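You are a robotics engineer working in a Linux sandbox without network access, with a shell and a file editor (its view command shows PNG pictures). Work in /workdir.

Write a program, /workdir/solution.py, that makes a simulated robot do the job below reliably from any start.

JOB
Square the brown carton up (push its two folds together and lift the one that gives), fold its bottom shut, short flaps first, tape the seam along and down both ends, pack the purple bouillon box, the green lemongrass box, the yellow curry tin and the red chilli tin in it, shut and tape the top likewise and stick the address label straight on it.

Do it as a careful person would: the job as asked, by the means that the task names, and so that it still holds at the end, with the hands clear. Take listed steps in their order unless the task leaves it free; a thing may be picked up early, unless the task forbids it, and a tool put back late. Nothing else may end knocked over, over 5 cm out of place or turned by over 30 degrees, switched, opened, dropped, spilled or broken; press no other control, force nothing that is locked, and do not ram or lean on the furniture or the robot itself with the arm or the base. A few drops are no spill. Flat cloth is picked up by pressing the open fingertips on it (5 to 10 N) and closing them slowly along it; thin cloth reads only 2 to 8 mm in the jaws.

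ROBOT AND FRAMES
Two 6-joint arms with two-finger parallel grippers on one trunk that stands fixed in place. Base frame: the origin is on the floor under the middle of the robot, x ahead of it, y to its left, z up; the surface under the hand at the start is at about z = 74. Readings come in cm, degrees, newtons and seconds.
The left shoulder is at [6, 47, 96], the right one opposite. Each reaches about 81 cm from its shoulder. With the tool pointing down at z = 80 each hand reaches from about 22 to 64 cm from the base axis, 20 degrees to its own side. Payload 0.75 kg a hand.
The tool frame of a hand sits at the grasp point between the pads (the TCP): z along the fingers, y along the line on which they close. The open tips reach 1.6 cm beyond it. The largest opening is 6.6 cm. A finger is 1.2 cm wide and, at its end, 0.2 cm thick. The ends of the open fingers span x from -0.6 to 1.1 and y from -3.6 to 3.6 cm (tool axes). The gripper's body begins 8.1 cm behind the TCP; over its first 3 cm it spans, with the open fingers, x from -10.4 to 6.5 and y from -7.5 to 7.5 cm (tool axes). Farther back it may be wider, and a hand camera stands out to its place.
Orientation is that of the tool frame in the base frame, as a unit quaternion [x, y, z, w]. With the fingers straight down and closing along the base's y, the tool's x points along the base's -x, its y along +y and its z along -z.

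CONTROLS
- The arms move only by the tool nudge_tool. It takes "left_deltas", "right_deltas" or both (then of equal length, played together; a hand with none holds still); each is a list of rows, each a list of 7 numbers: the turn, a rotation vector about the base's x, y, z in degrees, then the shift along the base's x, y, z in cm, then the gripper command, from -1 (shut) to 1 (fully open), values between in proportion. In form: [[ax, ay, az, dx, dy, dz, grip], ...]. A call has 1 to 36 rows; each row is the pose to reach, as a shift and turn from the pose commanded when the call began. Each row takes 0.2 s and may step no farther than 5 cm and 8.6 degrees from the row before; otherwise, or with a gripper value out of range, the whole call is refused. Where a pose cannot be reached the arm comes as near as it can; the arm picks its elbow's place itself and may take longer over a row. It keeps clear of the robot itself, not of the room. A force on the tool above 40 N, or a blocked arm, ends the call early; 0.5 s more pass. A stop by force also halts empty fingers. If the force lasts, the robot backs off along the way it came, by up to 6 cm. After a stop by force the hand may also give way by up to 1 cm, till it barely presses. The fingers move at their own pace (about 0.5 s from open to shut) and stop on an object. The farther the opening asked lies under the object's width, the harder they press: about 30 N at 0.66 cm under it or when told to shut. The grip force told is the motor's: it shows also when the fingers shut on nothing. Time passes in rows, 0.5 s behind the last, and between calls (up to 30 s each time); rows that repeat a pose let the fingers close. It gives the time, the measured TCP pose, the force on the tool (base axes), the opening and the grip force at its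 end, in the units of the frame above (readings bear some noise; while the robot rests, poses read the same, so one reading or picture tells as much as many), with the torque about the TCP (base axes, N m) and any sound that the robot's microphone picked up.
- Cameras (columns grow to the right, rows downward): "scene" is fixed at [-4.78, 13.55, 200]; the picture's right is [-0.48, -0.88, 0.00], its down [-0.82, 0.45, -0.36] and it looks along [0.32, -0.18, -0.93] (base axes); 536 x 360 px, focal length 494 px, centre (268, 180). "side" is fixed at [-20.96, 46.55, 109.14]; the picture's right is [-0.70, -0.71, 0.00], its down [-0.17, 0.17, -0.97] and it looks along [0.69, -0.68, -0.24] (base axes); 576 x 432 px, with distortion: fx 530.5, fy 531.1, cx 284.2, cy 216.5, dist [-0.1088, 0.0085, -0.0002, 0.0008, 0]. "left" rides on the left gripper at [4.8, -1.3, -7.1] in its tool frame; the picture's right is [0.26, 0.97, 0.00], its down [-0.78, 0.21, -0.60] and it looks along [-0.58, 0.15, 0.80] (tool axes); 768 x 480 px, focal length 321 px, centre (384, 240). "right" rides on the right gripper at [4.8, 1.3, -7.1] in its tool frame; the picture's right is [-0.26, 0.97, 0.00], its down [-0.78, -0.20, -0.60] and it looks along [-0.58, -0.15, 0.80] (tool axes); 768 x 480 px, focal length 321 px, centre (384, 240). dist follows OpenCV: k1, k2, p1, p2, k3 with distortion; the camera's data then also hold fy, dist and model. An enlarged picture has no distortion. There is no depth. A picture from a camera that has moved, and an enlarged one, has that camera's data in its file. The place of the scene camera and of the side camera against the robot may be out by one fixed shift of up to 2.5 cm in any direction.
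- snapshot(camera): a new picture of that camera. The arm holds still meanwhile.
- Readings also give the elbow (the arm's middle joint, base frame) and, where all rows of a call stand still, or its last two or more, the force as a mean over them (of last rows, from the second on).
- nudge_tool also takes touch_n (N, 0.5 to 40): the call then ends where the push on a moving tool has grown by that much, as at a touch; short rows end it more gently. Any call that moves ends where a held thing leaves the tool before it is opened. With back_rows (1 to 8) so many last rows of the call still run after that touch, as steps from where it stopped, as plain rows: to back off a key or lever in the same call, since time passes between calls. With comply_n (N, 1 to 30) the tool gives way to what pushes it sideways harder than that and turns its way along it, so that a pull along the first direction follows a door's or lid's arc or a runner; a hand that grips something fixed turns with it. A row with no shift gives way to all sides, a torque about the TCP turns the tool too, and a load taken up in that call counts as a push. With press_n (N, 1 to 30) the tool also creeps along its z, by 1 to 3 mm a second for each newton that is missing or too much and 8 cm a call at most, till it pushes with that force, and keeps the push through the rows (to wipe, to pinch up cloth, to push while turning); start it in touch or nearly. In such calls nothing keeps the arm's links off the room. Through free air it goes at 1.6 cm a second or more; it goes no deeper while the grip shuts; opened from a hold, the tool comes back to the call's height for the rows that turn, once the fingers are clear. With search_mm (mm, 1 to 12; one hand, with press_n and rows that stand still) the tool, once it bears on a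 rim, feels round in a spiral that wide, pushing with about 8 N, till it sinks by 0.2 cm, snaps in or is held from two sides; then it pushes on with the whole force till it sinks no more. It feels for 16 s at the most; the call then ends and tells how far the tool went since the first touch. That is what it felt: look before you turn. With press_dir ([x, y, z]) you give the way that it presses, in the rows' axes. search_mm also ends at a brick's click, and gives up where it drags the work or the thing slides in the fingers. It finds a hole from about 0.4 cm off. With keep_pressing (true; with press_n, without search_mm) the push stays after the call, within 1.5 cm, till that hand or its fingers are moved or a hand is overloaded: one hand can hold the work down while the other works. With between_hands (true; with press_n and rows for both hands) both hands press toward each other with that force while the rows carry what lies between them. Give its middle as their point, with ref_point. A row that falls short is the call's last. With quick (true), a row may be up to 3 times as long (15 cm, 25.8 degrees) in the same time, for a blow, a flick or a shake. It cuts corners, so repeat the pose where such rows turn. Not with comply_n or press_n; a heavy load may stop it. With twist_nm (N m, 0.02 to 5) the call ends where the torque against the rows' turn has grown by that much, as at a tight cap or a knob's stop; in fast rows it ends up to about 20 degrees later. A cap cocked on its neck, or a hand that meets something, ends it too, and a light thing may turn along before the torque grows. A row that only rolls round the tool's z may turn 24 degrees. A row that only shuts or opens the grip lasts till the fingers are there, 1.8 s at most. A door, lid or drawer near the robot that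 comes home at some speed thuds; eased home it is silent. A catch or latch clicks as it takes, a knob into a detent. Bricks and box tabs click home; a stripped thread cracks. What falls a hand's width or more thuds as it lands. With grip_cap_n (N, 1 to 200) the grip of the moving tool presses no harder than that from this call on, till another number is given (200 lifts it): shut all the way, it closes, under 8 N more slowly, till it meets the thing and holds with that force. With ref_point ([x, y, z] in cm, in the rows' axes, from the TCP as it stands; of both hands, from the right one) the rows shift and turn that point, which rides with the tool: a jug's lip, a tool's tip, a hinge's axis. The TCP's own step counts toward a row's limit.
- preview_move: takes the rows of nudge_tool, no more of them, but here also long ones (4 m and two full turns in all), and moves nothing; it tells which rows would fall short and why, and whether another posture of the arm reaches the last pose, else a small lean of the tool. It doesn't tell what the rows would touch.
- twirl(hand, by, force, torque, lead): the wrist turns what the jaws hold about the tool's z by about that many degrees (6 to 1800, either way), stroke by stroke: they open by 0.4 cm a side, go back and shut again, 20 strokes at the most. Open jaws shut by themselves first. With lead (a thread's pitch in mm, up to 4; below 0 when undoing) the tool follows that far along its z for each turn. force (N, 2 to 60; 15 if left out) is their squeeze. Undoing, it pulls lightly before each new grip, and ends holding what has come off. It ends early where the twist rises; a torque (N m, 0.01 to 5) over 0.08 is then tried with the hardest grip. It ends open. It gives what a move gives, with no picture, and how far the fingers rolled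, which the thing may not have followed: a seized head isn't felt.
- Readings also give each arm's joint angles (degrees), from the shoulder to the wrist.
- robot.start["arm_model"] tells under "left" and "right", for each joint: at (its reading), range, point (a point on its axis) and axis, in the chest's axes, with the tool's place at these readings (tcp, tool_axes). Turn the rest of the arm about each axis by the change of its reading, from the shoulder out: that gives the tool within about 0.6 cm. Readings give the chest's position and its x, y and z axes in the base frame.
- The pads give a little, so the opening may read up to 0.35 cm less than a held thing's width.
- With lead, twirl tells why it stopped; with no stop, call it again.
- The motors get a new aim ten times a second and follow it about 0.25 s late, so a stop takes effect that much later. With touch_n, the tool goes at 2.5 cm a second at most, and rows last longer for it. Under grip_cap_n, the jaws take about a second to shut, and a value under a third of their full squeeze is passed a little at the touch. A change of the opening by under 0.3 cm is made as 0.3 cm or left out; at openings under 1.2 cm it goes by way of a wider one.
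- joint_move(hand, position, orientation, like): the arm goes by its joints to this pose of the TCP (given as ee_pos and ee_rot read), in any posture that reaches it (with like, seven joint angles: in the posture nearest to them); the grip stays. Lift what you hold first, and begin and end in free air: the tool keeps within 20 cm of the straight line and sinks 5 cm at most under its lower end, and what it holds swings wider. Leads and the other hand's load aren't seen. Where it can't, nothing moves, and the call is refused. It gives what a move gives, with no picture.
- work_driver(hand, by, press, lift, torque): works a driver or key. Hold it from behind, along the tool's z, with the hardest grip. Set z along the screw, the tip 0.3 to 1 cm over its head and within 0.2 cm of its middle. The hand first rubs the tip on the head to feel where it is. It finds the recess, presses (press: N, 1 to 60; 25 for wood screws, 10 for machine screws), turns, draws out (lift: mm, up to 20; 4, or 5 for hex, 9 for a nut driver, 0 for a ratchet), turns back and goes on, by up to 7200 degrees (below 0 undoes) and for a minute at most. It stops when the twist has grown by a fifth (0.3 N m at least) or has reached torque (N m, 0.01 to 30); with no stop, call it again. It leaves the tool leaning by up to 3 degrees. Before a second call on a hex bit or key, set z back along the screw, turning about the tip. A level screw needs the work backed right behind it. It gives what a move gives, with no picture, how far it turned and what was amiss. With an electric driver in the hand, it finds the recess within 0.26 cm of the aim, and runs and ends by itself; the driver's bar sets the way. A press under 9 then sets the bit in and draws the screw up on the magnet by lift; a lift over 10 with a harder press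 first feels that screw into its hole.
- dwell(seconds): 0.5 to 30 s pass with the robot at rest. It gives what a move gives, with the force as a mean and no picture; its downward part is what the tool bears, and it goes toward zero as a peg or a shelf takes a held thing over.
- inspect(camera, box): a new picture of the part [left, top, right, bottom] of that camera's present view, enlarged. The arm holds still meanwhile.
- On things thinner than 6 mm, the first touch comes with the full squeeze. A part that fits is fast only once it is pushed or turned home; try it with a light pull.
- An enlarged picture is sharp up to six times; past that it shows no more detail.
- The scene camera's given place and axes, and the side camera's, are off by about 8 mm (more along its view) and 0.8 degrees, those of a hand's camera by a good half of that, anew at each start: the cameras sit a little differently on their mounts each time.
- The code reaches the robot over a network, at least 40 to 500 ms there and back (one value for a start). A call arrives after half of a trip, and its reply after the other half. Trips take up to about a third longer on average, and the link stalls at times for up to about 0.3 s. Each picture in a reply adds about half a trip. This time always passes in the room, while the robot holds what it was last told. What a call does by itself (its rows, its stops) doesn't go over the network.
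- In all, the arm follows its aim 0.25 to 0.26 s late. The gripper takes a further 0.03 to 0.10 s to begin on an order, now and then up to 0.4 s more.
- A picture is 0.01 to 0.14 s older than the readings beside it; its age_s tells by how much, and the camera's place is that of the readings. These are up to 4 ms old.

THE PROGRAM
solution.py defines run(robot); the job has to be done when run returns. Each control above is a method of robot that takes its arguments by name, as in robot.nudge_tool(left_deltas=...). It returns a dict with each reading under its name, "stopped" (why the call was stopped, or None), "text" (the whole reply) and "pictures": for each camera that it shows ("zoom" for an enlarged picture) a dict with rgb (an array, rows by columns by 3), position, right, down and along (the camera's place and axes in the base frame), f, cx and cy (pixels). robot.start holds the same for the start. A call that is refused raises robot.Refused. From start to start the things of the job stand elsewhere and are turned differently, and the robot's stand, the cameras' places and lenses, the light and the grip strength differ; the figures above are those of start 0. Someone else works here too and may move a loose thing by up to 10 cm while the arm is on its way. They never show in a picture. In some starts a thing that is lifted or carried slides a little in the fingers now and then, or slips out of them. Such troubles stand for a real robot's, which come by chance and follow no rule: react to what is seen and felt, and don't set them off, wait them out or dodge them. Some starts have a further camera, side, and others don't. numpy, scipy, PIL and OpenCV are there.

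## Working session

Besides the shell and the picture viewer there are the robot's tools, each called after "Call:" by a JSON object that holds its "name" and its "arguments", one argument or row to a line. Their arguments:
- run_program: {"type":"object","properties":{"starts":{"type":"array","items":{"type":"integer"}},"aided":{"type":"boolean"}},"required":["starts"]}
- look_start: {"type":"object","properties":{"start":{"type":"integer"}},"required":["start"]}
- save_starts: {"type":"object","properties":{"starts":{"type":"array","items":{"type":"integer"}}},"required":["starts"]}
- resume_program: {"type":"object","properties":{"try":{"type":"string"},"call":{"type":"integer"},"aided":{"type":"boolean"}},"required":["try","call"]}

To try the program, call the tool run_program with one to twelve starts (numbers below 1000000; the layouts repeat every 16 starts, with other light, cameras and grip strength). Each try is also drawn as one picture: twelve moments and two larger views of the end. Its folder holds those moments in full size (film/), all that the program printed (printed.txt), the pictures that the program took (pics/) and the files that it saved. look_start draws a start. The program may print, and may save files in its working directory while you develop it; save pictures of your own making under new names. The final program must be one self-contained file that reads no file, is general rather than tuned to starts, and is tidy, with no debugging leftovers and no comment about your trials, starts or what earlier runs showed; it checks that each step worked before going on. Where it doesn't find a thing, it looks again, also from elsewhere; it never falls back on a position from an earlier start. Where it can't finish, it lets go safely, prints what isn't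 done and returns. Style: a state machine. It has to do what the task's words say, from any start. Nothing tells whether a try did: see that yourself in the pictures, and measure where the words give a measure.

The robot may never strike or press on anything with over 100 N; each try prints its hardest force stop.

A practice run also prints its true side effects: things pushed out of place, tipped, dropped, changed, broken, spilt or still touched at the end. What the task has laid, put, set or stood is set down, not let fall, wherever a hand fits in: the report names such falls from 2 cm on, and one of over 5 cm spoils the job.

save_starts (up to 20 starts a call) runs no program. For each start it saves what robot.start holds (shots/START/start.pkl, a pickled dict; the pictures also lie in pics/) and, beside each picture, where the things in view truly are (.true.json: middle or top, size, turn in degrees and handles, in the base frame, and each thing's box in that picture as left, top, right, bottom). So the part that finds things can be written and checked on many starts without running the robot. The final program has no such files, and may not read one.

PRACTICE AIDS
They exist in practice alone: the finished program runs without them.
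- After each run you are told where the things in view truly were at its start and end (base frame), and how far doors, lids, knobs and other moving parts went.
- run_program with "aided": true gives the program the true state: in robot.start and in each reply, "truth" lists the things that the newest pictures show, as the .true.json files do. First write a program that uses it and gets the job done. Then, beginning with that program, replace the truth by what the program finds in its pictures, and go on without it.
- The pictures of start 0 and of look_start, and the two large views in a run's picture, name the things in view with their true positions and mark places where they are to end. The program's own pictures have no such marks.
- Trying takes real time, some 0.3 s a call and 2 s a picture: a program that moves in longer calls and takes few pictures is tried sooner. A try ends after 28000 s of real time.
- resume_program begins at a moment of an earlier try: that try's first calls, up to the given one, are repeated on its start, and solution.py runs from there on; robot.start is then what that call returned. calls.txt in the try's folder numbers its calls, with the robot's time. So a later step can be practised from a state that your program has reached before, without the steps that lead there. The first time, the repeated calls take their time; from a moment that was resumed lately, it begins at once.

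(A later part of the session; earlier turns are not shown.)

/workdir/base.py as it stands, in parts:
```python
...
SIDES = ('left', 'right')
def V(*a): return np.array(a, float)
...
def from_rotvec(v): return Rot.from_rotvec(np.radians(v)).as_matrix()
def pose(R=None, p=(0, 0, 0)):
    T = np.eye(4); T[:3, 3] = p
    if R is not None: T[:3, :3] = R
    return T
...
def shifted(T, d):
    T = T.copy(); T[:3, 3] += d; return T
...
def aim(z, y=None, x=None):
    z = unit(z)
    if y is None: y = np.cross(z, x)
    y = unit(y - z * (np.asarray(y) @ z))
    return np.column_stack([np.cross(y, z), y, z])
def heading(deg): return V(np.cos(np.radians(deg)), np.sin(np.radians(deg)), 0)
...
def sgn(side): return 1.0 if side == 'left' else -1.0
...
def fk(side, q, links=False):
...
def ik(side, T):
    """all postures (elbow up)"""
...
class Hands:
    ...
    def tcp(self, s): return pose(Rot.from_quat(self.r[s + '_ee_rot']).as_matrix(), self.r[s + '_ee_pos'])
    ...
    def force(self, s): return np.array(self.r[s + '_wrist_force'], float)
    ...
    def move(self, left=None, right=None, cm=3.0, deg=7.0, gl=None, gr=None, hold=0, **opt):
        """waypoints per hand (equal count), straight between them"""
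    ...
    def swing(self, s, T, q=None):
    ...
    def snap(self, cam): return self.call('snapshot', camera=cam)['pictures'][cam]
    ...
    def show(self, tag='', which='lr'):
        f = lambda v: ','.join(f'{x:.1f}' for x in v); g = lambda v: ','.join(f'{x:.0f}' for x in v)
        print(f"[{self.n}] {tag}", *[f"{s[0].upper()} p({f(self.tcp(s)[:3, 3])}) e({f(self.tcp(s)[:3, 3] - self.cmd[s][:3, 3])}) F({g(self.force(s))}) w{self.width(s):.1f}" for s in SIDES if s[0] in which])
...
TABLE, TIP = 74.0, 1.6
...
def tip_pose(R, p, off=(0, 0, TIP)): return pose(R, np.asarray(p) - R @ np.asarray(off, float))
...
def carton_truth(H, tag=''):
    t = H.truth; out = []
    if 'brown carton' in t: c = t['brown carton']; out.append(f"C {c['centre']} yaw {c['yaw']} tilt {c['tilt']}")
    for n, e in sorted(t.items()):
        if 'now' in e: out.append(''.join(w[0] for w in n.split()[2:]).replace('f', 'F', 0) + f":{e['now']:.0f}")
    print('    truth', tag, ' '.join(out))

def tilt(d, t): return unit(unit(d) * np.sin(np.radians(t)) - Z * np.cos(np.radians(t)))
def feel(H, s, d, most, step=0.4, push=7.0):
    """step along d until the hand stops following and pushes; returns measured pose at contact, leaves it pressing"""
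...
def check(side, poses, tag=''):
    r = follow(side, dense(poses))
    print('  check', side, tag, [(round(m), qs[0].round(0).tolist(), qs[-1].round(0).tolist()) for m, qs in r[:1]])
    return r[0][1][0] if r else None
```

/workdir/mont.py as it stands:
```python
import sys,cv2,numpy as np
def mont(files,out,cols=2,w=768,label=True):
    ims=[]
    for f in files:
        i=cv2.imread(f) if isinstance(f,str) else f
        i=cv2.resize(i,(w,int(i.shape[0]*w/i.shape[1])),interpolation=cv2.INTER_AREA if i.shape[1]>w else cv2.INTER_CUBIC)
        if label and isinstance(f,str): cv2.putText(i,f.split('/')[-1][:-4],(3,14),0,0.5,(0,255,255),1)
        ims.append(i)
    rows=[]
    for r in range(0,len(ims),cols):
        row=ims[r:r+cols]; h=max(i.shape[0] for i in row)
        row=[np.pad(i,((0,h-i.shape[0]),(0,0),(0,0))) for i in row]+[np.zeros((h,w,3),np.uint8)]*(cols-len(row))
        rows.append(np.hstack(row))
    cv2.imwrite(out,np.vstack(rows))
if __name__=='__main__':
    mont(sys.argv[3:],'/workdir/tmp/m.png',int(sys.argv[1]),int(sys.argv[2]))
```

View /workdir/tmp/m.png

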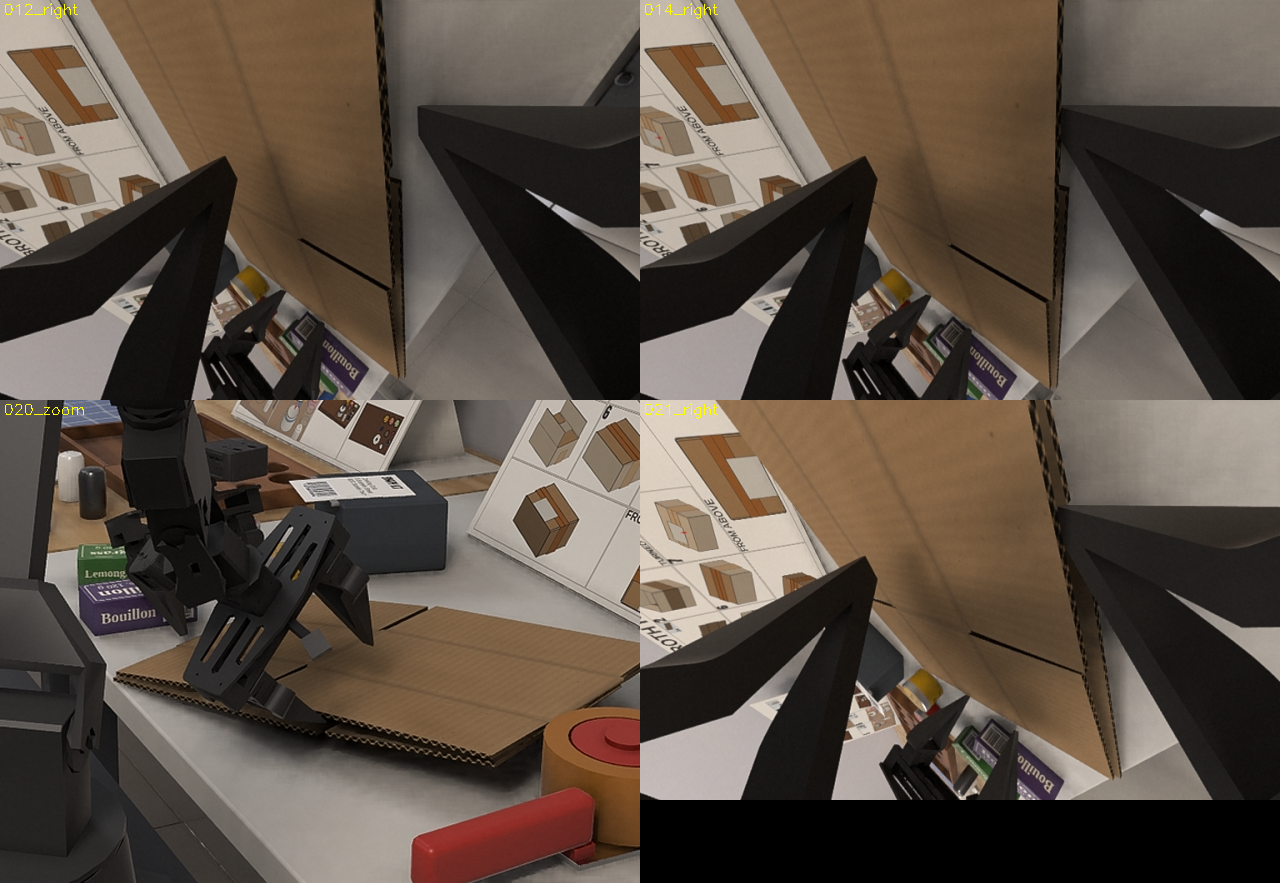

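```bash
cd /workdir
cat > solution.py <<'EOF'
import sys; sys.path.insert(0,'/workdir')
from base import *
def run(robot):
    H=Hands(robot)
    H.move(gl=-1,gr=-1,hold=2)
    c=H.truth['brown carton']; u=heading(c['yaw']); v=np.cross(Z,u); o=V(*c['centre'][:2],TABLE)
    RL=aim(tilt(u,30),x=-v); RR=aim(tilt(-u,8),x=-v)
    Lp=o-12.2*u; Rp=o+28*u
    ql=check('left',[tip_pose(RL,Lp+Z*8),tip_pose(RL,Lp-Z)])
    q=check('right',[tip_pose(RR,Rp+Z*8),tip_pose(RR,Rp-Z),tip_pose(RR,Rp-15*u+15*Z)])
    H.move(left=[tip_pose(RL,Lp+Z*12),tip_pose(RL,Lp+Z*0.8)],right=[tip_pose(RR,Rp+Z*12),tip_pose(RR,Rp+Z*0.8)],hold=2)
    TL=feel(H,'left',-Z,3); TR=feel(H,'right',-Z,3); H.show('touch')
    H.move(right=shifted(TR,Z*1.0),cm=0.5,hold=1); H.show('up','r')
    for du,dz in ((3,0.8),(5,0.8),(6.5,0.8),(7,2),(7.5,3),(8,4.5),(8,6)):
        H.move(right=shifted(TR,-u*du+Z*dz),cm=0.5,hold=2); H.show((du,dz)); carton_truth(H)
        if dz in (2,6): H.snap('left'); H.snap('right')
EOF
```

```text
(no output)
```

Call:
{"name": "run_program", "arguments": {
  "starts": [8],
  "aided": true
}}

```text
start 8: the program ran to its end; ended at 33 s after 25 calls; force stops 1, the hardest at 40 N; side effects: kit cubes is still touched; picture: runs/019_start8/film.png
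truly, at the start (base frame, cm): brown carton middle [43.1, -2.4, 74.2], turned -76.0 degrees; purple bouillon box middle [36.5, 14.4, 75.6], turned 177.0 degrees; brown carton inside top [38.8, -3.4, 81.8], turned -76.0 degrees; green lemongrass box middle [39.8, 23.9, 75.7], turned 159.0 degrees; yellow curry tin middle [52.4, 16.5, 75.9], turned -108.0 degrees; red chilli tin middle [52.5, 27.1, 75.8], turned 156.0 degrees; address label middle [62.8, 21.5, 81.5], turned -105.0 degrees; brown carton left bottom flap middle [34.1, -1.0, 74.8], turned to 0.0 degrees (shut 90.0, open 0.0); brown carton front bottom flap middle [34.5, -4.5, 74.2], turned to 0.0 degrees (shut 90.0, open 0.0); brown carton left wall middle [42.3, 1.0, 74.8], turned to 2.0 degrees (shut 90.0, open 0.0); brown carton back bottom flap middle [38.0, -19.0, 75.1], turned to 0.0 degrees (shut 90.0, open 0.0); brown carton back wall middle [46.6, -17.0, 75.1], turned to 178.0 degrees (shut 90.0, open 0.0); brown carton right bottom flap middle [39.2, -22.4, 74.4], turned to -0.0 degrees (shut 90.0, open 0.0); brown carton left top flap middle [50.6, 3.0, 74.8], turned to 0.0 degrees (shut 90.0, open 0.0); brown carton front top flap middle [51.8, -0.3, 74.2], turned to 0.0 degrees (shut 90.0, open 0.0); brown carton right wall middle [47.5, -20.4, 74.4], turned to 2.0 degrees (shut 90.0, open 0.0)
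truly, at the end (base frame, cm): brown carton middle [43.1, -2.4, 74.2], turned -76.0 degrees; purple bouillon box middle [36.5, 14.4, 75.6], turned 177.0 degrees; brown carton inside top [38.8, -3.4, 81.8], turned -76.0 degrees; green lemongrass box middle [39.8, 23.9, 75.7], turned 159.0 degrees; yellow curry tin middle [52.4, 16.5, 75.9], turned -108.0 degrees; red chilli tin middle [52.5, 27.1, 75.8], turned 156.0 degrees; address label middle [62.8, 21.5, 81.5], turned -105.0 degrees; brown carton left wall middle [42.3, 1.0, 74.8], turned to 2.0 degrees (shut 90.0, open 0.0); brown carton right wall middle [47.5, -20.4, 74.4], turned to 2.0 degrees (shut 90.0, open 0.0); brown carton back wall middle [46.6, -17.0, 75.1], turned to 178.0 degrees (shut 90.0, open 0.0); brown carton left top flap middle [50.6, 3.0, 74.8], turned to 0.0 degrees (shut 90.0, open 0.0); brown carton left bottom flap middle [34.1, -1.0, 74.8], turned to 0.0 degrees (shut 90.0, open 0.0); brown carton right bottom flap middle [39.2, -22.4, 74.4], turned to -0.0 degrees (shut 90.0, open 0.0); brown carton back top flap middle [55.3, -14.9, 75.1], turned to 0.0 degrees (shut 90.0, open 0.0); brown carton back bottom flap middle [38.0, -19.0, 75.1], turned to 0.0 degrees (shut 90.0, open 0.0); red tape gun middle [49.8, -34.1, 76.9], turned 7.0 degrees
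truly, parts that move: brown carton left bottom flap turns from 90 (shut) to 0 (open) degrees: 0 at the start, 0 to 0 on the way, 0 at the end; brown carton front bottom flap turns from 90 (shut) to 0 (open) degrees: 0 at the start, 0 to 0 on the way, 0 at the end; brown carton left wall turns from 90 (shut) to 0 (open) degrees: 2 at the start, 2 to 2 on the way, 2 at the end; brown carton back bottom flap turns from 90 (shut) to 0 (open) degrees: 0 at the start, 0 to 0 on the way, 0 at the end; brown carton back wall turns from 90 (shut) to 0 (open) degrees: 178 at the start, 178 to 178 on the way, 178 at the end; brown carton right bottom flap turns from 90 (shut) to 0 (open) degrees: -0 at the start, -0 to -0 on the way, -0 at the end; brown carton left top flap turns from 90 (shut) to 0 (open) degrees: 0 at the start, 0 to 0 on the way, 0 at the end; brown carton front top flap turns from 90 (shut) to 0 (open) degrees: 0 at the start, 0 to 0 on the way, 0 at the end
  check left  [(31, [41.0, 26.0, 104.0, 36.0, 29.0, 26.0], [41.0, 39.0, 104.0, 56.0, 20.0, 5.0])]
  check right  [(28, [18.0, 32.0, 88.0, 9.0, 60.0, -1.0], [35.0, 33.0, 72.0, 8.0, 72.0, 19.0])]
  ! 2 stopped in row 16 (right hand): the force on the tool passed its limit at 40 N (the readings are from after the stop); the commanded pose is now the measured one []
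[13] touch L p(40.0,10.0,77.0) e(0.2,-0.4,1.6) F(-3,1,7) w0.0 R p(50.1,-28.7,80.7) e(0.1,0.3,1.0) F(-2,-0,12) w0.0
[14] up R p(49.9,-29.0,80.8) e(-0.2,-0.3,-0.8) F(3,1,-2) w0.0
[15] (3, 0.8) L p(40.0,10.0,77.0) e(0.2,-0.5,1.6) F(-2,1,7) w0.0 R p(49.1,-26.2,81.1) e(-0.3,-0.4,-0.3) F(-4,-2,1) w0.0
    truth  C [43.1, -2.4, 74.2] yaw -76.0 tilt 0 bbf:0 btf:0 bw:178 lbf:0 ltf:0 lw:2 rbf:-0 rw:2
[16] (5, 0.8) L p(40.0,10.0,77.0) e(0.2,-0.5,1.6) F(-2,1,6) w0.0 R p(48.7,-24.2,81.5) e(-0.3,-0.4,0.0) F(-6,-4,1) w0.0
    truth  C [43.1, -2.4, 74.2] yaw -76.0 tilt 0 bbf:0 btf:0 bw:178 lbf:0 ltf:0 lw:2 rbf:-0 rw:2
[17] (6.5, 0.8) L p(40.0,10.0,77.0) e(0.2,-0.5,1.6) F(-2,1,6) w0.0 R p(48.5,-22.8,81.5) e(-0.1,-0.5,0.1) F(-7,-3,1) w0.0
    truth  C [43.1, -2.4, 74.2] yaw -76.0 tilt 0 bbf:0 btf:0 bw:178 lbf:0 ltf:0 lw:2 rbf:-0 rw:2
[18] (7, 2) L p(40.0,10.0,77.0) e(0.2,-0.5,1.6) F(-2,1,6) w0.0 R p(48.1,-22.4,81.8) e(-0.3,-0.5,-0.8) F(-1,-1,-3) w0.0
    truth  C [43.1, -2.4, 74.2] yaw -76.0 tilt 0 bbf:0 btf:0 bw:178 lbf:0 ltf:0 lw:2 rbf:-0 rw:2
[21] (7.5, 3) L p(40.0,10.0,77.0) e(0.2,-0.5,1.6) F(-1,1,6) w0.0 R p(48.0,-21.9,82.3) e(-0.3,-0.5,-1.3) F(1,-0,-5) w0.0
    truth  C [43.1, -2.4, 74.2] yaw -76.0 tilt 0 bbf:0 btf:0 bw:178 lbf:0 ltf:0 lw:2 rbf:-0 rw:2
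[22] (8, 4.5) L p(40.0,10.0,77.0) e(0.2,-0.5,1.6) F(-1,1,6) w0.0 R p(47.9,-21.4,83.8) e(-0.3,-0.5,-1.3) F(1,0,-5) w0.0
    truth  C [43.1, -2.4, 74.2] yaw -76.0 tilt 0 bbf:0 btf:0 bw:178 lbf:0 ltf:0 lw:2 rbf:-0 rw:2
[23] (8, 6) L p(40.0,10.0,77.0) e(0.2,-0.5,1.5) F(-2,-0,6) w0.0 R p(48.0,-21.4,85.3) e(-0.3,-0.5,-1.4) F(1,1,-5) w0.0
    truth  C [43.1, -2.4, 74.2] yaw -76.0 tilt 0 bbf:0 btf:0 bw:178 lbf:0 ltf:0 lw:2 rbf:-0 rw:2
```

```bash
cd /workdir && cat > layout.py <<'EOF'
import json,glob,numpy as np,cv2
def things(s):
    out={}
    for f in glob.glob(f'shots/{s}/pics/*.true.json'):
        for t in json.load(open(f))['things']: out[t['name']]=t
    return out
if __name__=='__main__':
    W=400;k=3.0
    tiles=[]
    for s in range(16):
        T=things(s); im=np.full((210,W,3),255,np.uint8)
        P=lambda p:(int((45-p[1])*k),int((80-p[0])*k))
        def rect(c,sz,yaw,col):
            u=np.array([np.cos(np.radians(yaw)),np.sin(np.radians(yaw))]);v=np.array([-u[1],u[0]])
            cv2.polylines(im,[np.array([P(np.array(c[:2])+a*u*sz[0]/2+b*v*sz[1]/2) for a,b in((1,1),(1,-1),(-1,-1),(-1,1))])],True,col,1,cv2.LINE_AA)
        for x in (20,40,60): cv2.line(im,P((x,50)),P((x,-90)),(225,225,225))
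        for y in (20,0,-20,-40,-60): cv2.line(im,P((0,y)),P((90,y)),(225,225,225))
        for n,t in T.items():
            if n=='brown carton':
                u=np.array([np.cos(np.radians(t['yaw'])),np.sin(np.radians(t['yaw']))]); rect(np.array(t['centre'][:2])+7.5*u,(37,25),t['yaw'],(30,90,150))
            elif 'size' in t and 'centre' in t:
                col={'pur':(150,0,150),'gre':(0,150,0),'yel':(0,190,220),'red':(0,0,220)}.get(n[:3],(60,60,60))
                if 'tin' in n: cv2.circle(im,P(t['centre']),int(t['size'][0]/2*k),col,1,cv2.LINE_AA)
                else: rect(t['centre'],t['size'],t['yaw'],col)
        cv2.putText(im,str(s),(3,15),0,0.5,(0,0,0)); im[-1]=0; im[:,-1]=0
        tiles.append(im)
        print(s,[n for n in T if 'carton' not in n and 'tin' not in n and 'box' not in n], T.get('red tape gun',{}).get('centre'),T.get('red tape gun',{}).get('yaw'))
    cv2.imwrite('tmp/m.png',np.vstack([np.hstack(tiles[i:i+4]) for i in range(0,16,4)]))
EOF
python3 layout.py
```

```text
0 ['address label', 'label feeder'] None None
1 ['address label', 'blue toothpick holder'] None None
2 ['address label'] None None
3 ['address label', 'black pepper shaker', 'label feeder', 'blue toothpick holder', 'white salt shaker'] None None
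4 ['address label', 'black pepper shaker', 'blue toothpick holder'] None None
5 ['address label'] None None
6 ['address label'] None None
7 ['address label', 'label feeder', 'blue toothpick holder', 'black pepper shaker'] None None
8 ['address label'] None None
9 ['address label'] None None
10 ['address label'] None None
11 ['address label', 'blue toothpick holder', 'black pepper shaker', 'small sherry glass', 'white salt shaker'] None None
12 ['address label'] None None
13 ['address label', 'blue toothpick holder', 'black pepper shaker'] None None
14 ['address label'] None None
15 ['address label', 'blue toothpick holder'] None None
```

View /workdir/tmp/m.png

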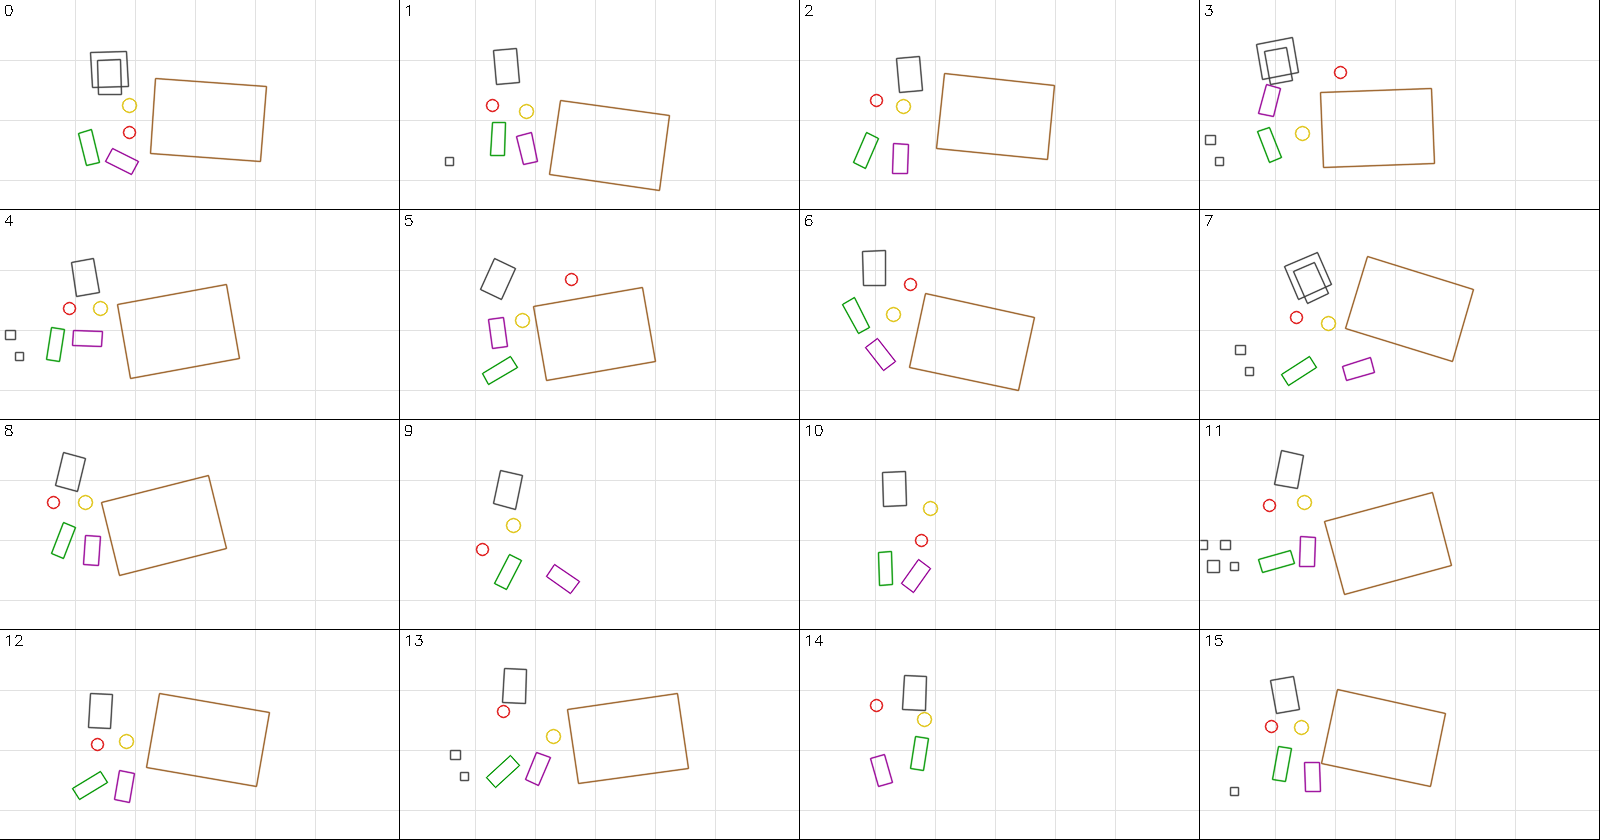

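```bash
cd /workdir && cat > solution.py <<'EOF'
import sys; sys.path.insert(0,'/workdir')
from base import *
def run(robot):
    H=Hands(robot)
    H.move(gl=-1,gr=-1,hold=2)
    c=H.truth['brown carton']; u=heading(c['yaw']); v=np.cross(Z,u); o=V(*c['centre'][:2],TABLE)
    RL=aim(tilt(u,30),x=-v); RR=aim(tilt(-u,8),x=-u)
    Lp=o-12.2*u; Rp=o+28*u
    ql=check('left',[tip_pose(RL,Lp+Z*8),tip_pose(RL,Lp-Z)])
    q=check('right',[tip_pose(RR,Rp+Z*8),tip_pose(RR,Rp-Z),tip_pose(RR,Rp-15*u+15*Z)])
    H.swing('right',tip_pose(RR,Rp+Z*15),q)
    H.move(left=[tip_pose(RL,Lp+Z*12),tip_pose(RL,Lp+Z*0.8)],right=[tip_pose(RR,Rp+Z*12),tip_pose(RR,Rp+Z*0.8)],hold=2)
    TL=feel(H,'left',-Z,3); TR=feel(H,'right',-Z,3); H.show('touch')
    H.move(right=shifted(TR,Z*1.0),cm=0.5,hold=1); H.show('up','r')
    for du,dz in ((3,0.7),(5,0.7),(6.5,0.7),(7,2),(7.5,3),(8,4.5),(8,6)):
        H.move(right=shifted(TR,-u*du+Z*dz),cm=0.5,hold=2); H.show((du,dz)); carton_truth(H)
        if dz in (2,6): H.snap('left'); H.snap('right')
EOF
sed -i "s/out.append(''.join(w\[0\] for w in n.split()\[2:\]).replace('f', 'F', 0) + f\":{e\['now'\]:.0f}\")/(abs(e['now']) > 0.6 and 'back wall' not in n and 'right wall' not in n) and out.append(''.join(w[0] for w in n.split()[2:]) + f\":{e['now']:.1f}\")/" base.py && grep -n "'now'" base.py
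```

```text
180:        if 'now' in e: (abs(e['now']) > 0.6 and 'back wall' not in n and 'right wall' not in n) and out.append(''.join(w[0] for w in n.split()[2:]) + f":{e['now']:.1f}")
```

Call:
{"name": "run_program", "arguments": {
  "starts": [2],
  "aided": true
}}

```text
start 2: the program ran to its end; ended at 31 s after 20 calls; force stops 0; side effects: kit carton is still touched; kit carton right is still touched; kit carton left is still touched; picture: runs/020_start2/film.png
truly, at the start (base frame, cm): brown carton middle [41.9, -12.8, 74.2], turned -96.0 degrees; purple bouillon box middle [27.1, 11.5, 75.6], turned -2.0 degrees; brown carton inside top [37.4, -12.4, 81.8], turned -96.0 degrees; green lemongrass box middle [29.8, 23.0, 75.7], turned 155.0 degrees; yellow curry tin middle [44.5, 10.6, 75.9], turned -79.0 degrees; red chilli tin middle [46.4, 19.6, 75.8], turned -160.0 degrees; address label middle [55.1, 8.5, 81.5], turned -84.0 degrees; brown carton left bottom flap middle [33.8, -8.4, 74.8], turned to 0.0 degrees (shut 90.0, open 0.0); brown carton front bottom flap middle [33.1, -11.9, 74.2], turned to 0.0 degrees (shut 90.0, open 0.0); brown carton left wall middle [42.3, -9.4, 74.8], turned to 2.0 degrees (shut 90.0, open 0.0); brown carton back bottom flap middle [31.4, -26.8, 75.1], turned to 0.0 degrees (shut 90.0, open 0.0); brown carton back wall middle [40.2, -27.7, 75.1], turned to 178.0 degrees (shut 90.0, open 0.0); brown carton right bottom flap middle [31.4, -30.3, 74.4], turned to -0.0 degrees (shut 90.0, open 0.0); brown carton left top flap middle [50.7, -10.3, 74.8], turned to 0.0 degrees (shut 90.0, open 0.0); brown carton front top flap middle [50.7, -13.8, 74.2], turned to 0.0 degrees (shut 90.0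, open 0.0); brown carton right wall middle [39.8, -31.3, 74.4], turned to 2.0 degrees (shut 90.0, open 0.0)
truly, at the end (base frame, cm): brown carton middle [43.9, -9.9, 75.5], turned -98.0 degrees; purple bouillon box middle [27.1, 11.5, 75.6], turned -2.0 degrees; brown carton inside top [39.6, -8.4, 83.1], turned -98.0 degrees; green lemongrass box middle [29.8, 23.0, 75.7], turned 155.0 degrees; yellow curry tin middle [44.5, 10.6, 75.9], turned -79.0 degrees; red chilli tin middle [46.4, 19.6, 75.8], turned -160.0 degrees; address label middle [55.1, 8.5, 81.5], turned -84.0 degrees; brown carton left wall middle [44.4, -6.4, 75.7], turned to 2.0 degrees (shut 90.0, open 0.0); brown carton right wall middle [41.3, -28.1, 77.9], turned to 2.0 degrees (shut 90.0, open 0.0); brown carton left bottom flap middle [36.0, -5.1, 75.7], turned to 0.0 degrees (shut 90.0, open 0.0); brown carton right bottom flap middle [32.9, -26.8, 77.9], turned to -0.0 degrees (shut 90.0, open 0.0); brown carton back wall middle [41.8, -24.5, 78.1], turned to 178.0 degrees (shut 90.0, open 0.0); brown carton left top flap middle [52.8, -7.6, 75.7], turned to 0.0 degrees (shut 90.0, open 0.0); brown carton right top flap middle [49.7, -29.2, 77.9], turned to -0.0 degrees (shut 90.0, open 0.0); brown carton front bottom flap middle [35.1, -8.6, 75.5], turned to 0.0 degrees (shut 90.0, open 0.0); brown carton back bottom flap middle [33.0, -23.2, 78.1], turned to 0.0 degrees (shut 90.0, open 0.0)
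truly, parts that move: brown carton left bottom flap turns from 90 (shut) to 0 (open) degrees: 0 at the start, 0 to 0 on the way, 0 at the end; brown carton front bottom flap turns from 90 (shut) to 0 (open) degrees: 0 at the start, 0 to 0 on the way, 0 at the end; brown carton left wall turns from 90 (shut) to 0 (open) degrees: 2 at the start, 2 to 2 on the way, 2 at the end; brown carton back bottom flap turns from 90 (shut) to 0 (open) degrees: 0 at the start, 0 to 0 on the way, 0 at the end; brown carton back wall turns from 90 (shut) to 0 (open) degrees: 178 at the start, 178 to 178 on the way, 178 at the end; brown carton right bottom flap turns from 90 (shut) to 0 (open) degrees: -0 at the start, -0 to -0 on the way, -0 at the end; brown carton left top flap turns from 90 (shut) to 0 (open) degrees: 0 at the start, 0 to 0 on the way, 0 at the end; brown carton front top flap turns from 90 (shut) to 0 (open) degrees: 0 at the start, 0 to 0 on the way, 0 at the end
  check left  [(15, [44.0, 46.0, 68.0, 30.0, 51.0, 22.0], [44.0, 55.0, 68.0, 35.0, 43.0, 15.0])]
  check right  [(45, [6.0, 11.0, 124.0, 11.0, 44.0, 94.0], [28.0, 12.0, 105.0, 8.0, 59.0, 120.0])]
[8] touch L p(43.0,0.4,75.6) e(-0.2,0.2,0.6) F(-3,3,9) w0.0 R p(39.0,-40.9,75.6) e(0.1,0.0,0.0) F(-2,-2,13) w0.0
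[9] up R p(38.7,-40.9,75.8) e(-0.3,-0.0,-0.8) F(4,1,-5) w0.0
[10] (3, 0.7) L p(43.0,0.4,75.6) e(-0.2,0.2,0.6) F(-3,4,9) w0.0 R p(38.8,-38.7,75.9) e(-0.6,-0.8,-0.4) F(-5,-4,2) w0.0
    truth  C [42.1, -11.8, 74.2] yaw -96.0 tilt 0 lw:2.0
[11] (5, 0.7) L p(43.8,0.9,75.6) e(0.5,0.8,0.6) F(-2,6,11) w0.0 R p(39.3,-38.0,75.9) e(-0.2,-2.2,-0.5) F(-7,-13,3) w0.0
    truth  C [42.8, -11.2, 74.2] yaw -96.0 tilt 0 lw:2.0
[12] (6.5, 0.7) L p(44.5,1.6,75.6) e(1.3,1.4,0.6) F(-1,9,11) w0.0 R p(39.6,-37.4,75.8) e(-0.1,-3.0,-0.5) F(-8,-16,4) w0.0
    truth  C [43.4, -10.6, 74.2] yaw -97.0 tilt 0 lw:2.0
[13] (7, 2) L p(44.7,1.7,75.6) e(1.4,1.6,0.6) F(-1,9,12) w0.0 R p(39.2,-37.1,76.2) e(-0.5,-3.2,-1.5) F(-3,-16,-6) w0.0
    truth  C [43.4, -10.4, 74.3] yaw -98.0 tilt 0 lw:2.0
[16] (7.5, 3) L p(45.0,1.9,75.6) e(1.7,1.8,0.6) F(-1,10,12) w0.0 R p(39.4,-36.8,77.1) e(-0.5,-3.4,-1.5) F(-3,-16,-5) w0.0
    truth  C [43.6, -10.2, 74.6] yaw -98.0 tilt 2 lw:2.0
[17] (8, 4.5) L p(45.1,2.1,75.6) e(1.9,2.0,0.6) F(-1,12,12) w0.0 R p(39.5,-36.5,78.5) e(-0.3,-3.6,-1.7) F(-3,-17,-5) w0.0
    truth  C [43.8, -10.0, 75.0] yaw -98.0 tilt 4 lw:2.0
[18] (8, 6) L p(45.2,2.1,75.6) e(1.9,2.0,0.6) F(-2,10,11) w0.0 R p(39.6,-36.3,80.2) e(-0.3,-3.4,-1.5) F(-2,-16,-5) w0.0
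    truth  C [43.9, -9.9, 75.5] yaw -98.0 tilt 7 lw:2.0
```

```bash
cd /workdir && python3 mont.py 2 768 $(ls runs/020_start2/pics/*.png | tail -2)
```

```text
(no output)
```

View /workdir/tmp/m.png

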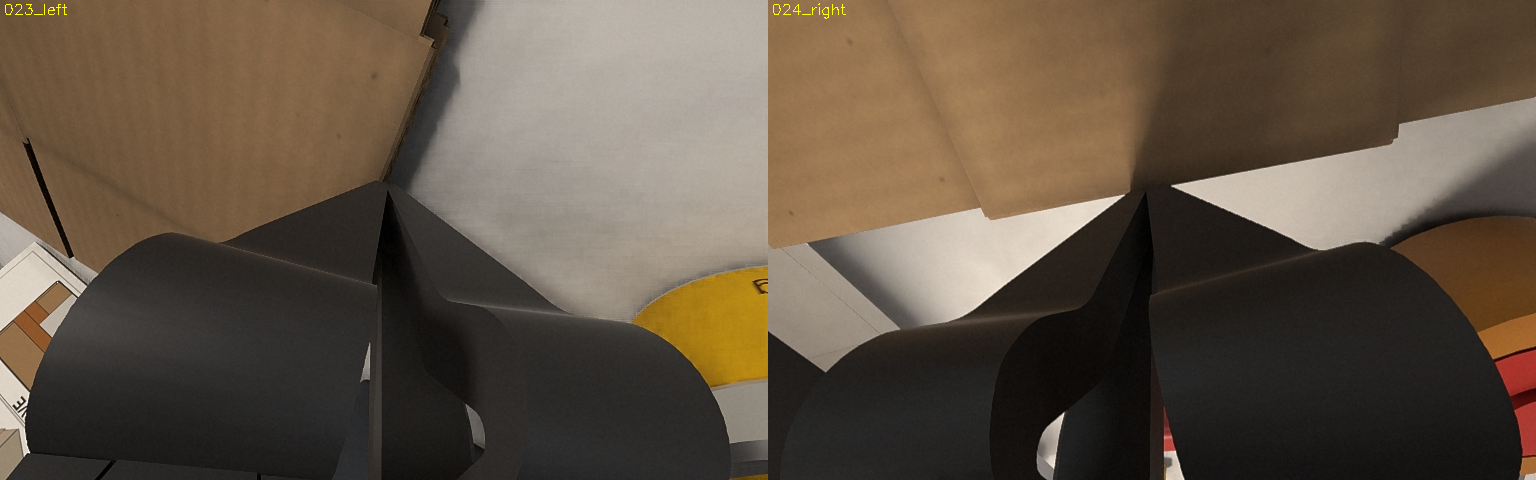

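```bash
cd /workdir
cat > solution.py <<'EOF'
import sys; sys.path.insert(0,'/workdir')
from base import *
import pickle
def run(robot):
    H=Hands(robot); rng=np.random.default_rng(1); log=[]
    for phase,(tl,zc) in enumerate(((10,92),(50,92))):
        base={s:pose(aim(tilt(V(0.6,-0.8*sgn(s),0),tl),x=V(0.6,-0.8*sgn(s),0)*-1),V(38,14*sgn(s),zc)) for s in SIDES}
        H.move(left=base['left'],right=base['right'])
        for k in range(45):
            amp=[4,1.5,0.6][k//15]
            g={s:(lambda B:pose(from_rotvec(rng.uniform(-2.5,2.5,3)*amp)@B[:3,:3],B[:3,3]+rng.uniform(-1,1,3)*amp))(base[s]) for s in SIDES}
            H.move(**g,hold=k%2*2,cm=2)
            log.append({s:(H.cmd[s].copy(),H.tcp(s),H.q(s),H.force(s),np.array(H.r[s+'_moment'])) for s in SIDES})
    pickle.dump(log,open('log.pkl','wb'))
    print(H.r['text'])
EOF
```

```text
(no output)
```

Call:
{"name": "run_program", "arguments": {
  "starts": [2]
}}

```text
start 2: the program ran to its end; ended at 126 s after 92 calls; force stops 0; side effects: none; picture: runs/021_start2/film.png
truly, at the start (base frame, cm): brown carton middle [41.9, -12.8, 74.2], turned -96.0 degrees; purple bouillon box middle [27.1, 11.5, 75.6], turned -2.0 degrees; brown carton inside top [37.4, -12.4, 81.8], turned -96.0 degrees; green lemongrass box middle [29.8, 23.0, 75.7], turned 155.0 degrees; yellow curry tin middle [44.5, 10.6, 75.9], turned -79.0 degrees; red chilli tin middle [46.4, 19.6, 75.8], turned -160.0 degrees; address label middle [55.1, 8.5, 81.5], turned -84.0 degrees; brown carton left bottom flap middle [33.8, -8.4, 74.8], turned to 0.0 degrees (shut 90.0, open 0.0); brown carton front bottom flap middle [33.1, -11.9, 74.2], turned to 0.0 degrees (shut 90.0, open 0.0); brown carton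 left wall middle [42.3, -9.4, 74.8], turned to 2.0 degrees (shut 90.0, open 0.0); brown carton back bottom flap middle [31.4, -26.8, 75.1], turned to 0.0 degrees (shut 90.0, open 0.0); brown carton back wall middle [40.2, -27.7, 75.1], turned to 178.0 degrees (shut 90.0, open 0.0); brown carton right bottom flap middle [31.4, -30.3, 74.4], turned to -0.0 degrees (shut 90.0, open 0.0); brown carton left top flap middle [50.7, -10.3, 74.8], turned to 0.0 degrees (shut 90.0, open 0.0); brown carton front top flap middle [50.7, -13.8, 74.2], turned to 0.0 degrees (shut 90.0, open 0.0); brown carton right wall middle [39.8, -31.3, 74.4], turned to 2.0 degrees (shut 90.0, open 0.0)
truly, at the end (base frame, cm): brown carton middle [41.9, -12.8, 74.2], turned -96.0 degrees; purple bouillon box middle [27.1, 11.5, 75.6], turned -2.0 degrees; brown carton inside top [37.4, -12.4, 81.8], turned -96.0 degrees; green lemongrass box middle [29.8, 23.0, 75.7], turned 155.0 degrees; yellow curry tin middle [44.5, 10.6, 75.9], turned -79.0 degrees; red chilli tin middle [46.4, 19.6, 75.8], turned -160.0 degrees; address label middle [55.1, 8.5, 81.5], turned -84.0 degrees; brown carton front bottom flap middle [33.1, -11.9, 74.2], turned to 0.0 degrees (shut 90.0, open 0.0); brown carton left bottom flap middle [33.8, -8.4, 74.8], turned to 0.0 degrees (shut 90.0, open 0.0); brown carton left wall middle [42.3, -9.4, 74.8], turned to 2.0 degrees (shut 90.0, open 0.0); brown carton back bottom flap middle [31.4, -26.8, 75.1], turned to 0.0 degrees (shut 90.0, open 0.0); brown carton back wall middle [40.2, -27.7, 75.1], turned to 178.0 degrees (shut 90.0, open 0.0); brown carton left top flap middle [50.7, -10.3, 74.8], turned to 0.0 degrees (shut 90.0, open 0.0); brown carton front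 top flap middle [50.7, -13.8, 74.2], turned to 0.0 degrees (shut 90.0, open 0.0); brown carton right bottom flap middle [31.4, -30.3, 74.4], turned to -0.0 degrees (shut 90.0, open 0.0); brown carton right wall middle [39.8, -31.3, 74.4], turned to 2.0 degrees (shut 90.0, open 0.0)
truly, parts that move: brown carton left bottom flap turns from 90 (shut) to 0 (open) degrees: 0 at the start, 0 to 0 on the way, 0 at the end; brown carton front bottom flap turns from 90 (shut) to 0 (open) degrees: 0 at the start, 0 to 0 on the way, 0 at the end; brown carton left wall turns from 90 (shut) to 0 (open) degrees: 2 at the start, 2 to 2 on the way, 2 at the end; brown carton back bottom flap turns from 90 (shut) to 0 (open) degrees: 0 at the start, 0 to 0 on the way, 0 at the end; brown carton back wall turns from 90 (shut) to 0 (open) degrees: 178 at the start, 178 to 178 on the way, 178 at the end; brown carton right bottom flap turns from 90 (shut) to 0 (open) degrees: -0 at the start, -0 to -0 on the way, -0 at the end; brown carton left top flap turns from 90 (shut) to 0 (open) degrees: 0 at the start, 0 to 0 on the way, 0 at the end; brown carton front top flap turns from 90 (shut) to 0 (open) degrees: 0 at the start, 0 to 0 on the way, 0 at the end
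and out of reach, approached as far as the arm can: row 1 (row 1: the arm can't take that pose from this posture; short by 1.1 cm and 3.0 degrees)"]
  ! 68 None ["right hand out of reach, approached as far as the arm can: row 1 (row 1: the arm can't take that pose from this posture; short by 1.5 cm and 6.0 degrees)"]
  ! 69 None ["right hand out of reach, approached as far as the arm can: row 1 (row 1: the arm can't take that pose from this posture; short by 0.6 cm and 4.0 degrees)"]
  ! 70 None ["right hand out of reach, approached as far as the arm can: row 1 (row 1: the arm can't take that pose from this posture; short by 1.3 cm and 4.0 degrees)"]
  ! 71 None ["right hand out of reach, approached as far as the arm can: row 1 (row 1: the arm can't take that pose from this posture; short by 0.6 cm and 2.0 degrees)"]
  ! 72 None ["right hand out of reach, approached as far as the arm can: row 1 (row 1: the arm can't take that pose from this posture; short by 1.4 cm and 3.0 degrees)"]
  ! 73 None ["right hand out of reach, approached as far as the arm can: row 1 (row 1: the arm can't take that pose from this posture; short by 1.5 cm and 3.0 degrees)"]
  ! 74 None ["right hand out of reach, approached as far as the arm can: row 1 (row 1: the arm can't take that pose from this posture; short by 1.3 cm and 1.0 degrees)"]
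  ! 76 None ["right hand out of reach, approached as far as the arm can: row 2 (row 2: the arm can't take that pose from this posture; short by 0.4 cm and 1.0 degrees)"]
  ! 77 None ["left hand out of reach, approached as far as the arm can: row 2 (row 2: the arm can't take that pose from this posture; short by 0.5 cm and 2.0 degrees)"]
time_s: 125.6
left_ee_pos: [38.43, 13.46, 93.26]
left_ee_rot: [0.401, 0.799, -0.195, 0.403]
left_wrist_force: [-1.0, -1.1, 1.7]
left_moment: [0.17, -0.05, 0.08]
left_grip_width: 6.59
left_grip_force: 0.0
left_joint angles: [42.6, 5.0, 0.0, 127.1, 121.6, 9.1, -128.7]
left_elbow: [12.31, 41.2, 125.4]
right_ee_pos: [37.09, -14.47, 90.37]
right_ee_rot: [-0.403, 0.821, 0.195, 0.355]
right_wrist_force: [0.2, -0.5, -2.1]
right_moment: [0.13, 0.05, 0.08]
right_grip_width: 6.59
right_grip_force: 0.0
right_joint angles: [42.1, 6.6, 0.0, 128.7, 103.2, 9.7, -109.5]
right_elbow: [12.9, -40.7, 125.11]
left joints allow a turn about the tool's z of: [50.0, -310.0]
right joints allow a turn about the tool's z of: [290.0, -70.0]
chest position: [-0.0, -0.0, 96.01]
chest axes: [[1.0, 0.0, 0.0], [0.0, 1.0, 0.0], [0.0, 0.0, 1.0]]
```

```bash
cd /workdir && cat > tmp/an1.py <<'EOF'
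import sys; sys.path.insert(0,'/workdir')
from base import *
import pickle
log=pickle.load(open('runs/021_start2/log.pkl','rb'))
for s in SIDES:
    E=[];D=[];F=[]
    for k in range(1,45):
        C,T,q,f,m=log[k][s]
        near=lambda T:min(ik(s,T),key=lambda a:np.abs(a-q).sum())
        qc=near(C); qm=near(T); qp=near(log[k-1][s][1])
        E.append(qc-qm); D.append(qm-qp)
    E=np.array(E);D=np.array(D)
    print(s,'fk err',np.mean([fk(s,l[s][2])[:3,3]-l[s][1][:3,3] for l in log[:45]],0))
    for j in range(6):
        up=D[:,j]>0.3; dn=D[:,j]<-0.3; st=~up&~dn
        f=lambda a:f'{a.mean():.2f}±{a.std():.2f}(n{len(a)})' if len(a) else '-'
        print(j,'up',f(E[up,j]),'dn',f(E[dn,j]),'still',f(E[st,j]))
EOF
python3 tmp/an1.py
```

```text
left fk err [ 0.03 -0.03 -0.04]
0 up 0.59±0.09(n19) dn 0.37±0.11(n17) still 0.55±0.17(n8)
1 up 0.40±0.18(n12) dn -0.94±0.24(n15) still -0.28±0.42(n17)
2 up 0.32±0.23(n20) dn -0.32±0.27(n13) still -0.09±0.38(n11)
3 up -0.93±0.24(n21) dn -1.36±0.20(n19) still -1.04±0.07(n4)
4 up -0.37±0.25(n17) dn -0.84±0.23(n24) still -0.45±0.02(n3)
5 up 1.24±0.33(n21) dn 0.80±0.27(n18) still 1.05±0.22(n5)
right fk err [ 0.03  0.03 -0.04]
0 up 0.56±0.11(n18) dn 0.29±0.11(n18) still 0.36±0.17(n8)
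1 up 0.40±0.18(n13) dn -1.01±0.16(n16) still -0.07±0.56(n15)
2 up 0.47±0.28(n15) dn -0.40±0.20(n26) still -0.52±0.21(n3)
3 up -0.94±0.17(n23) dn -1.36±0.25(n19) still -1.32±0.00(n2)
4 up -0.49±0.19(n22) dn -0.88±0.26(n19) still -0.49±0.18(n3)
5 up 1.18±0.31(n20) dn 0.76±0.31(n19) still 0.91±0.07(n5)
```

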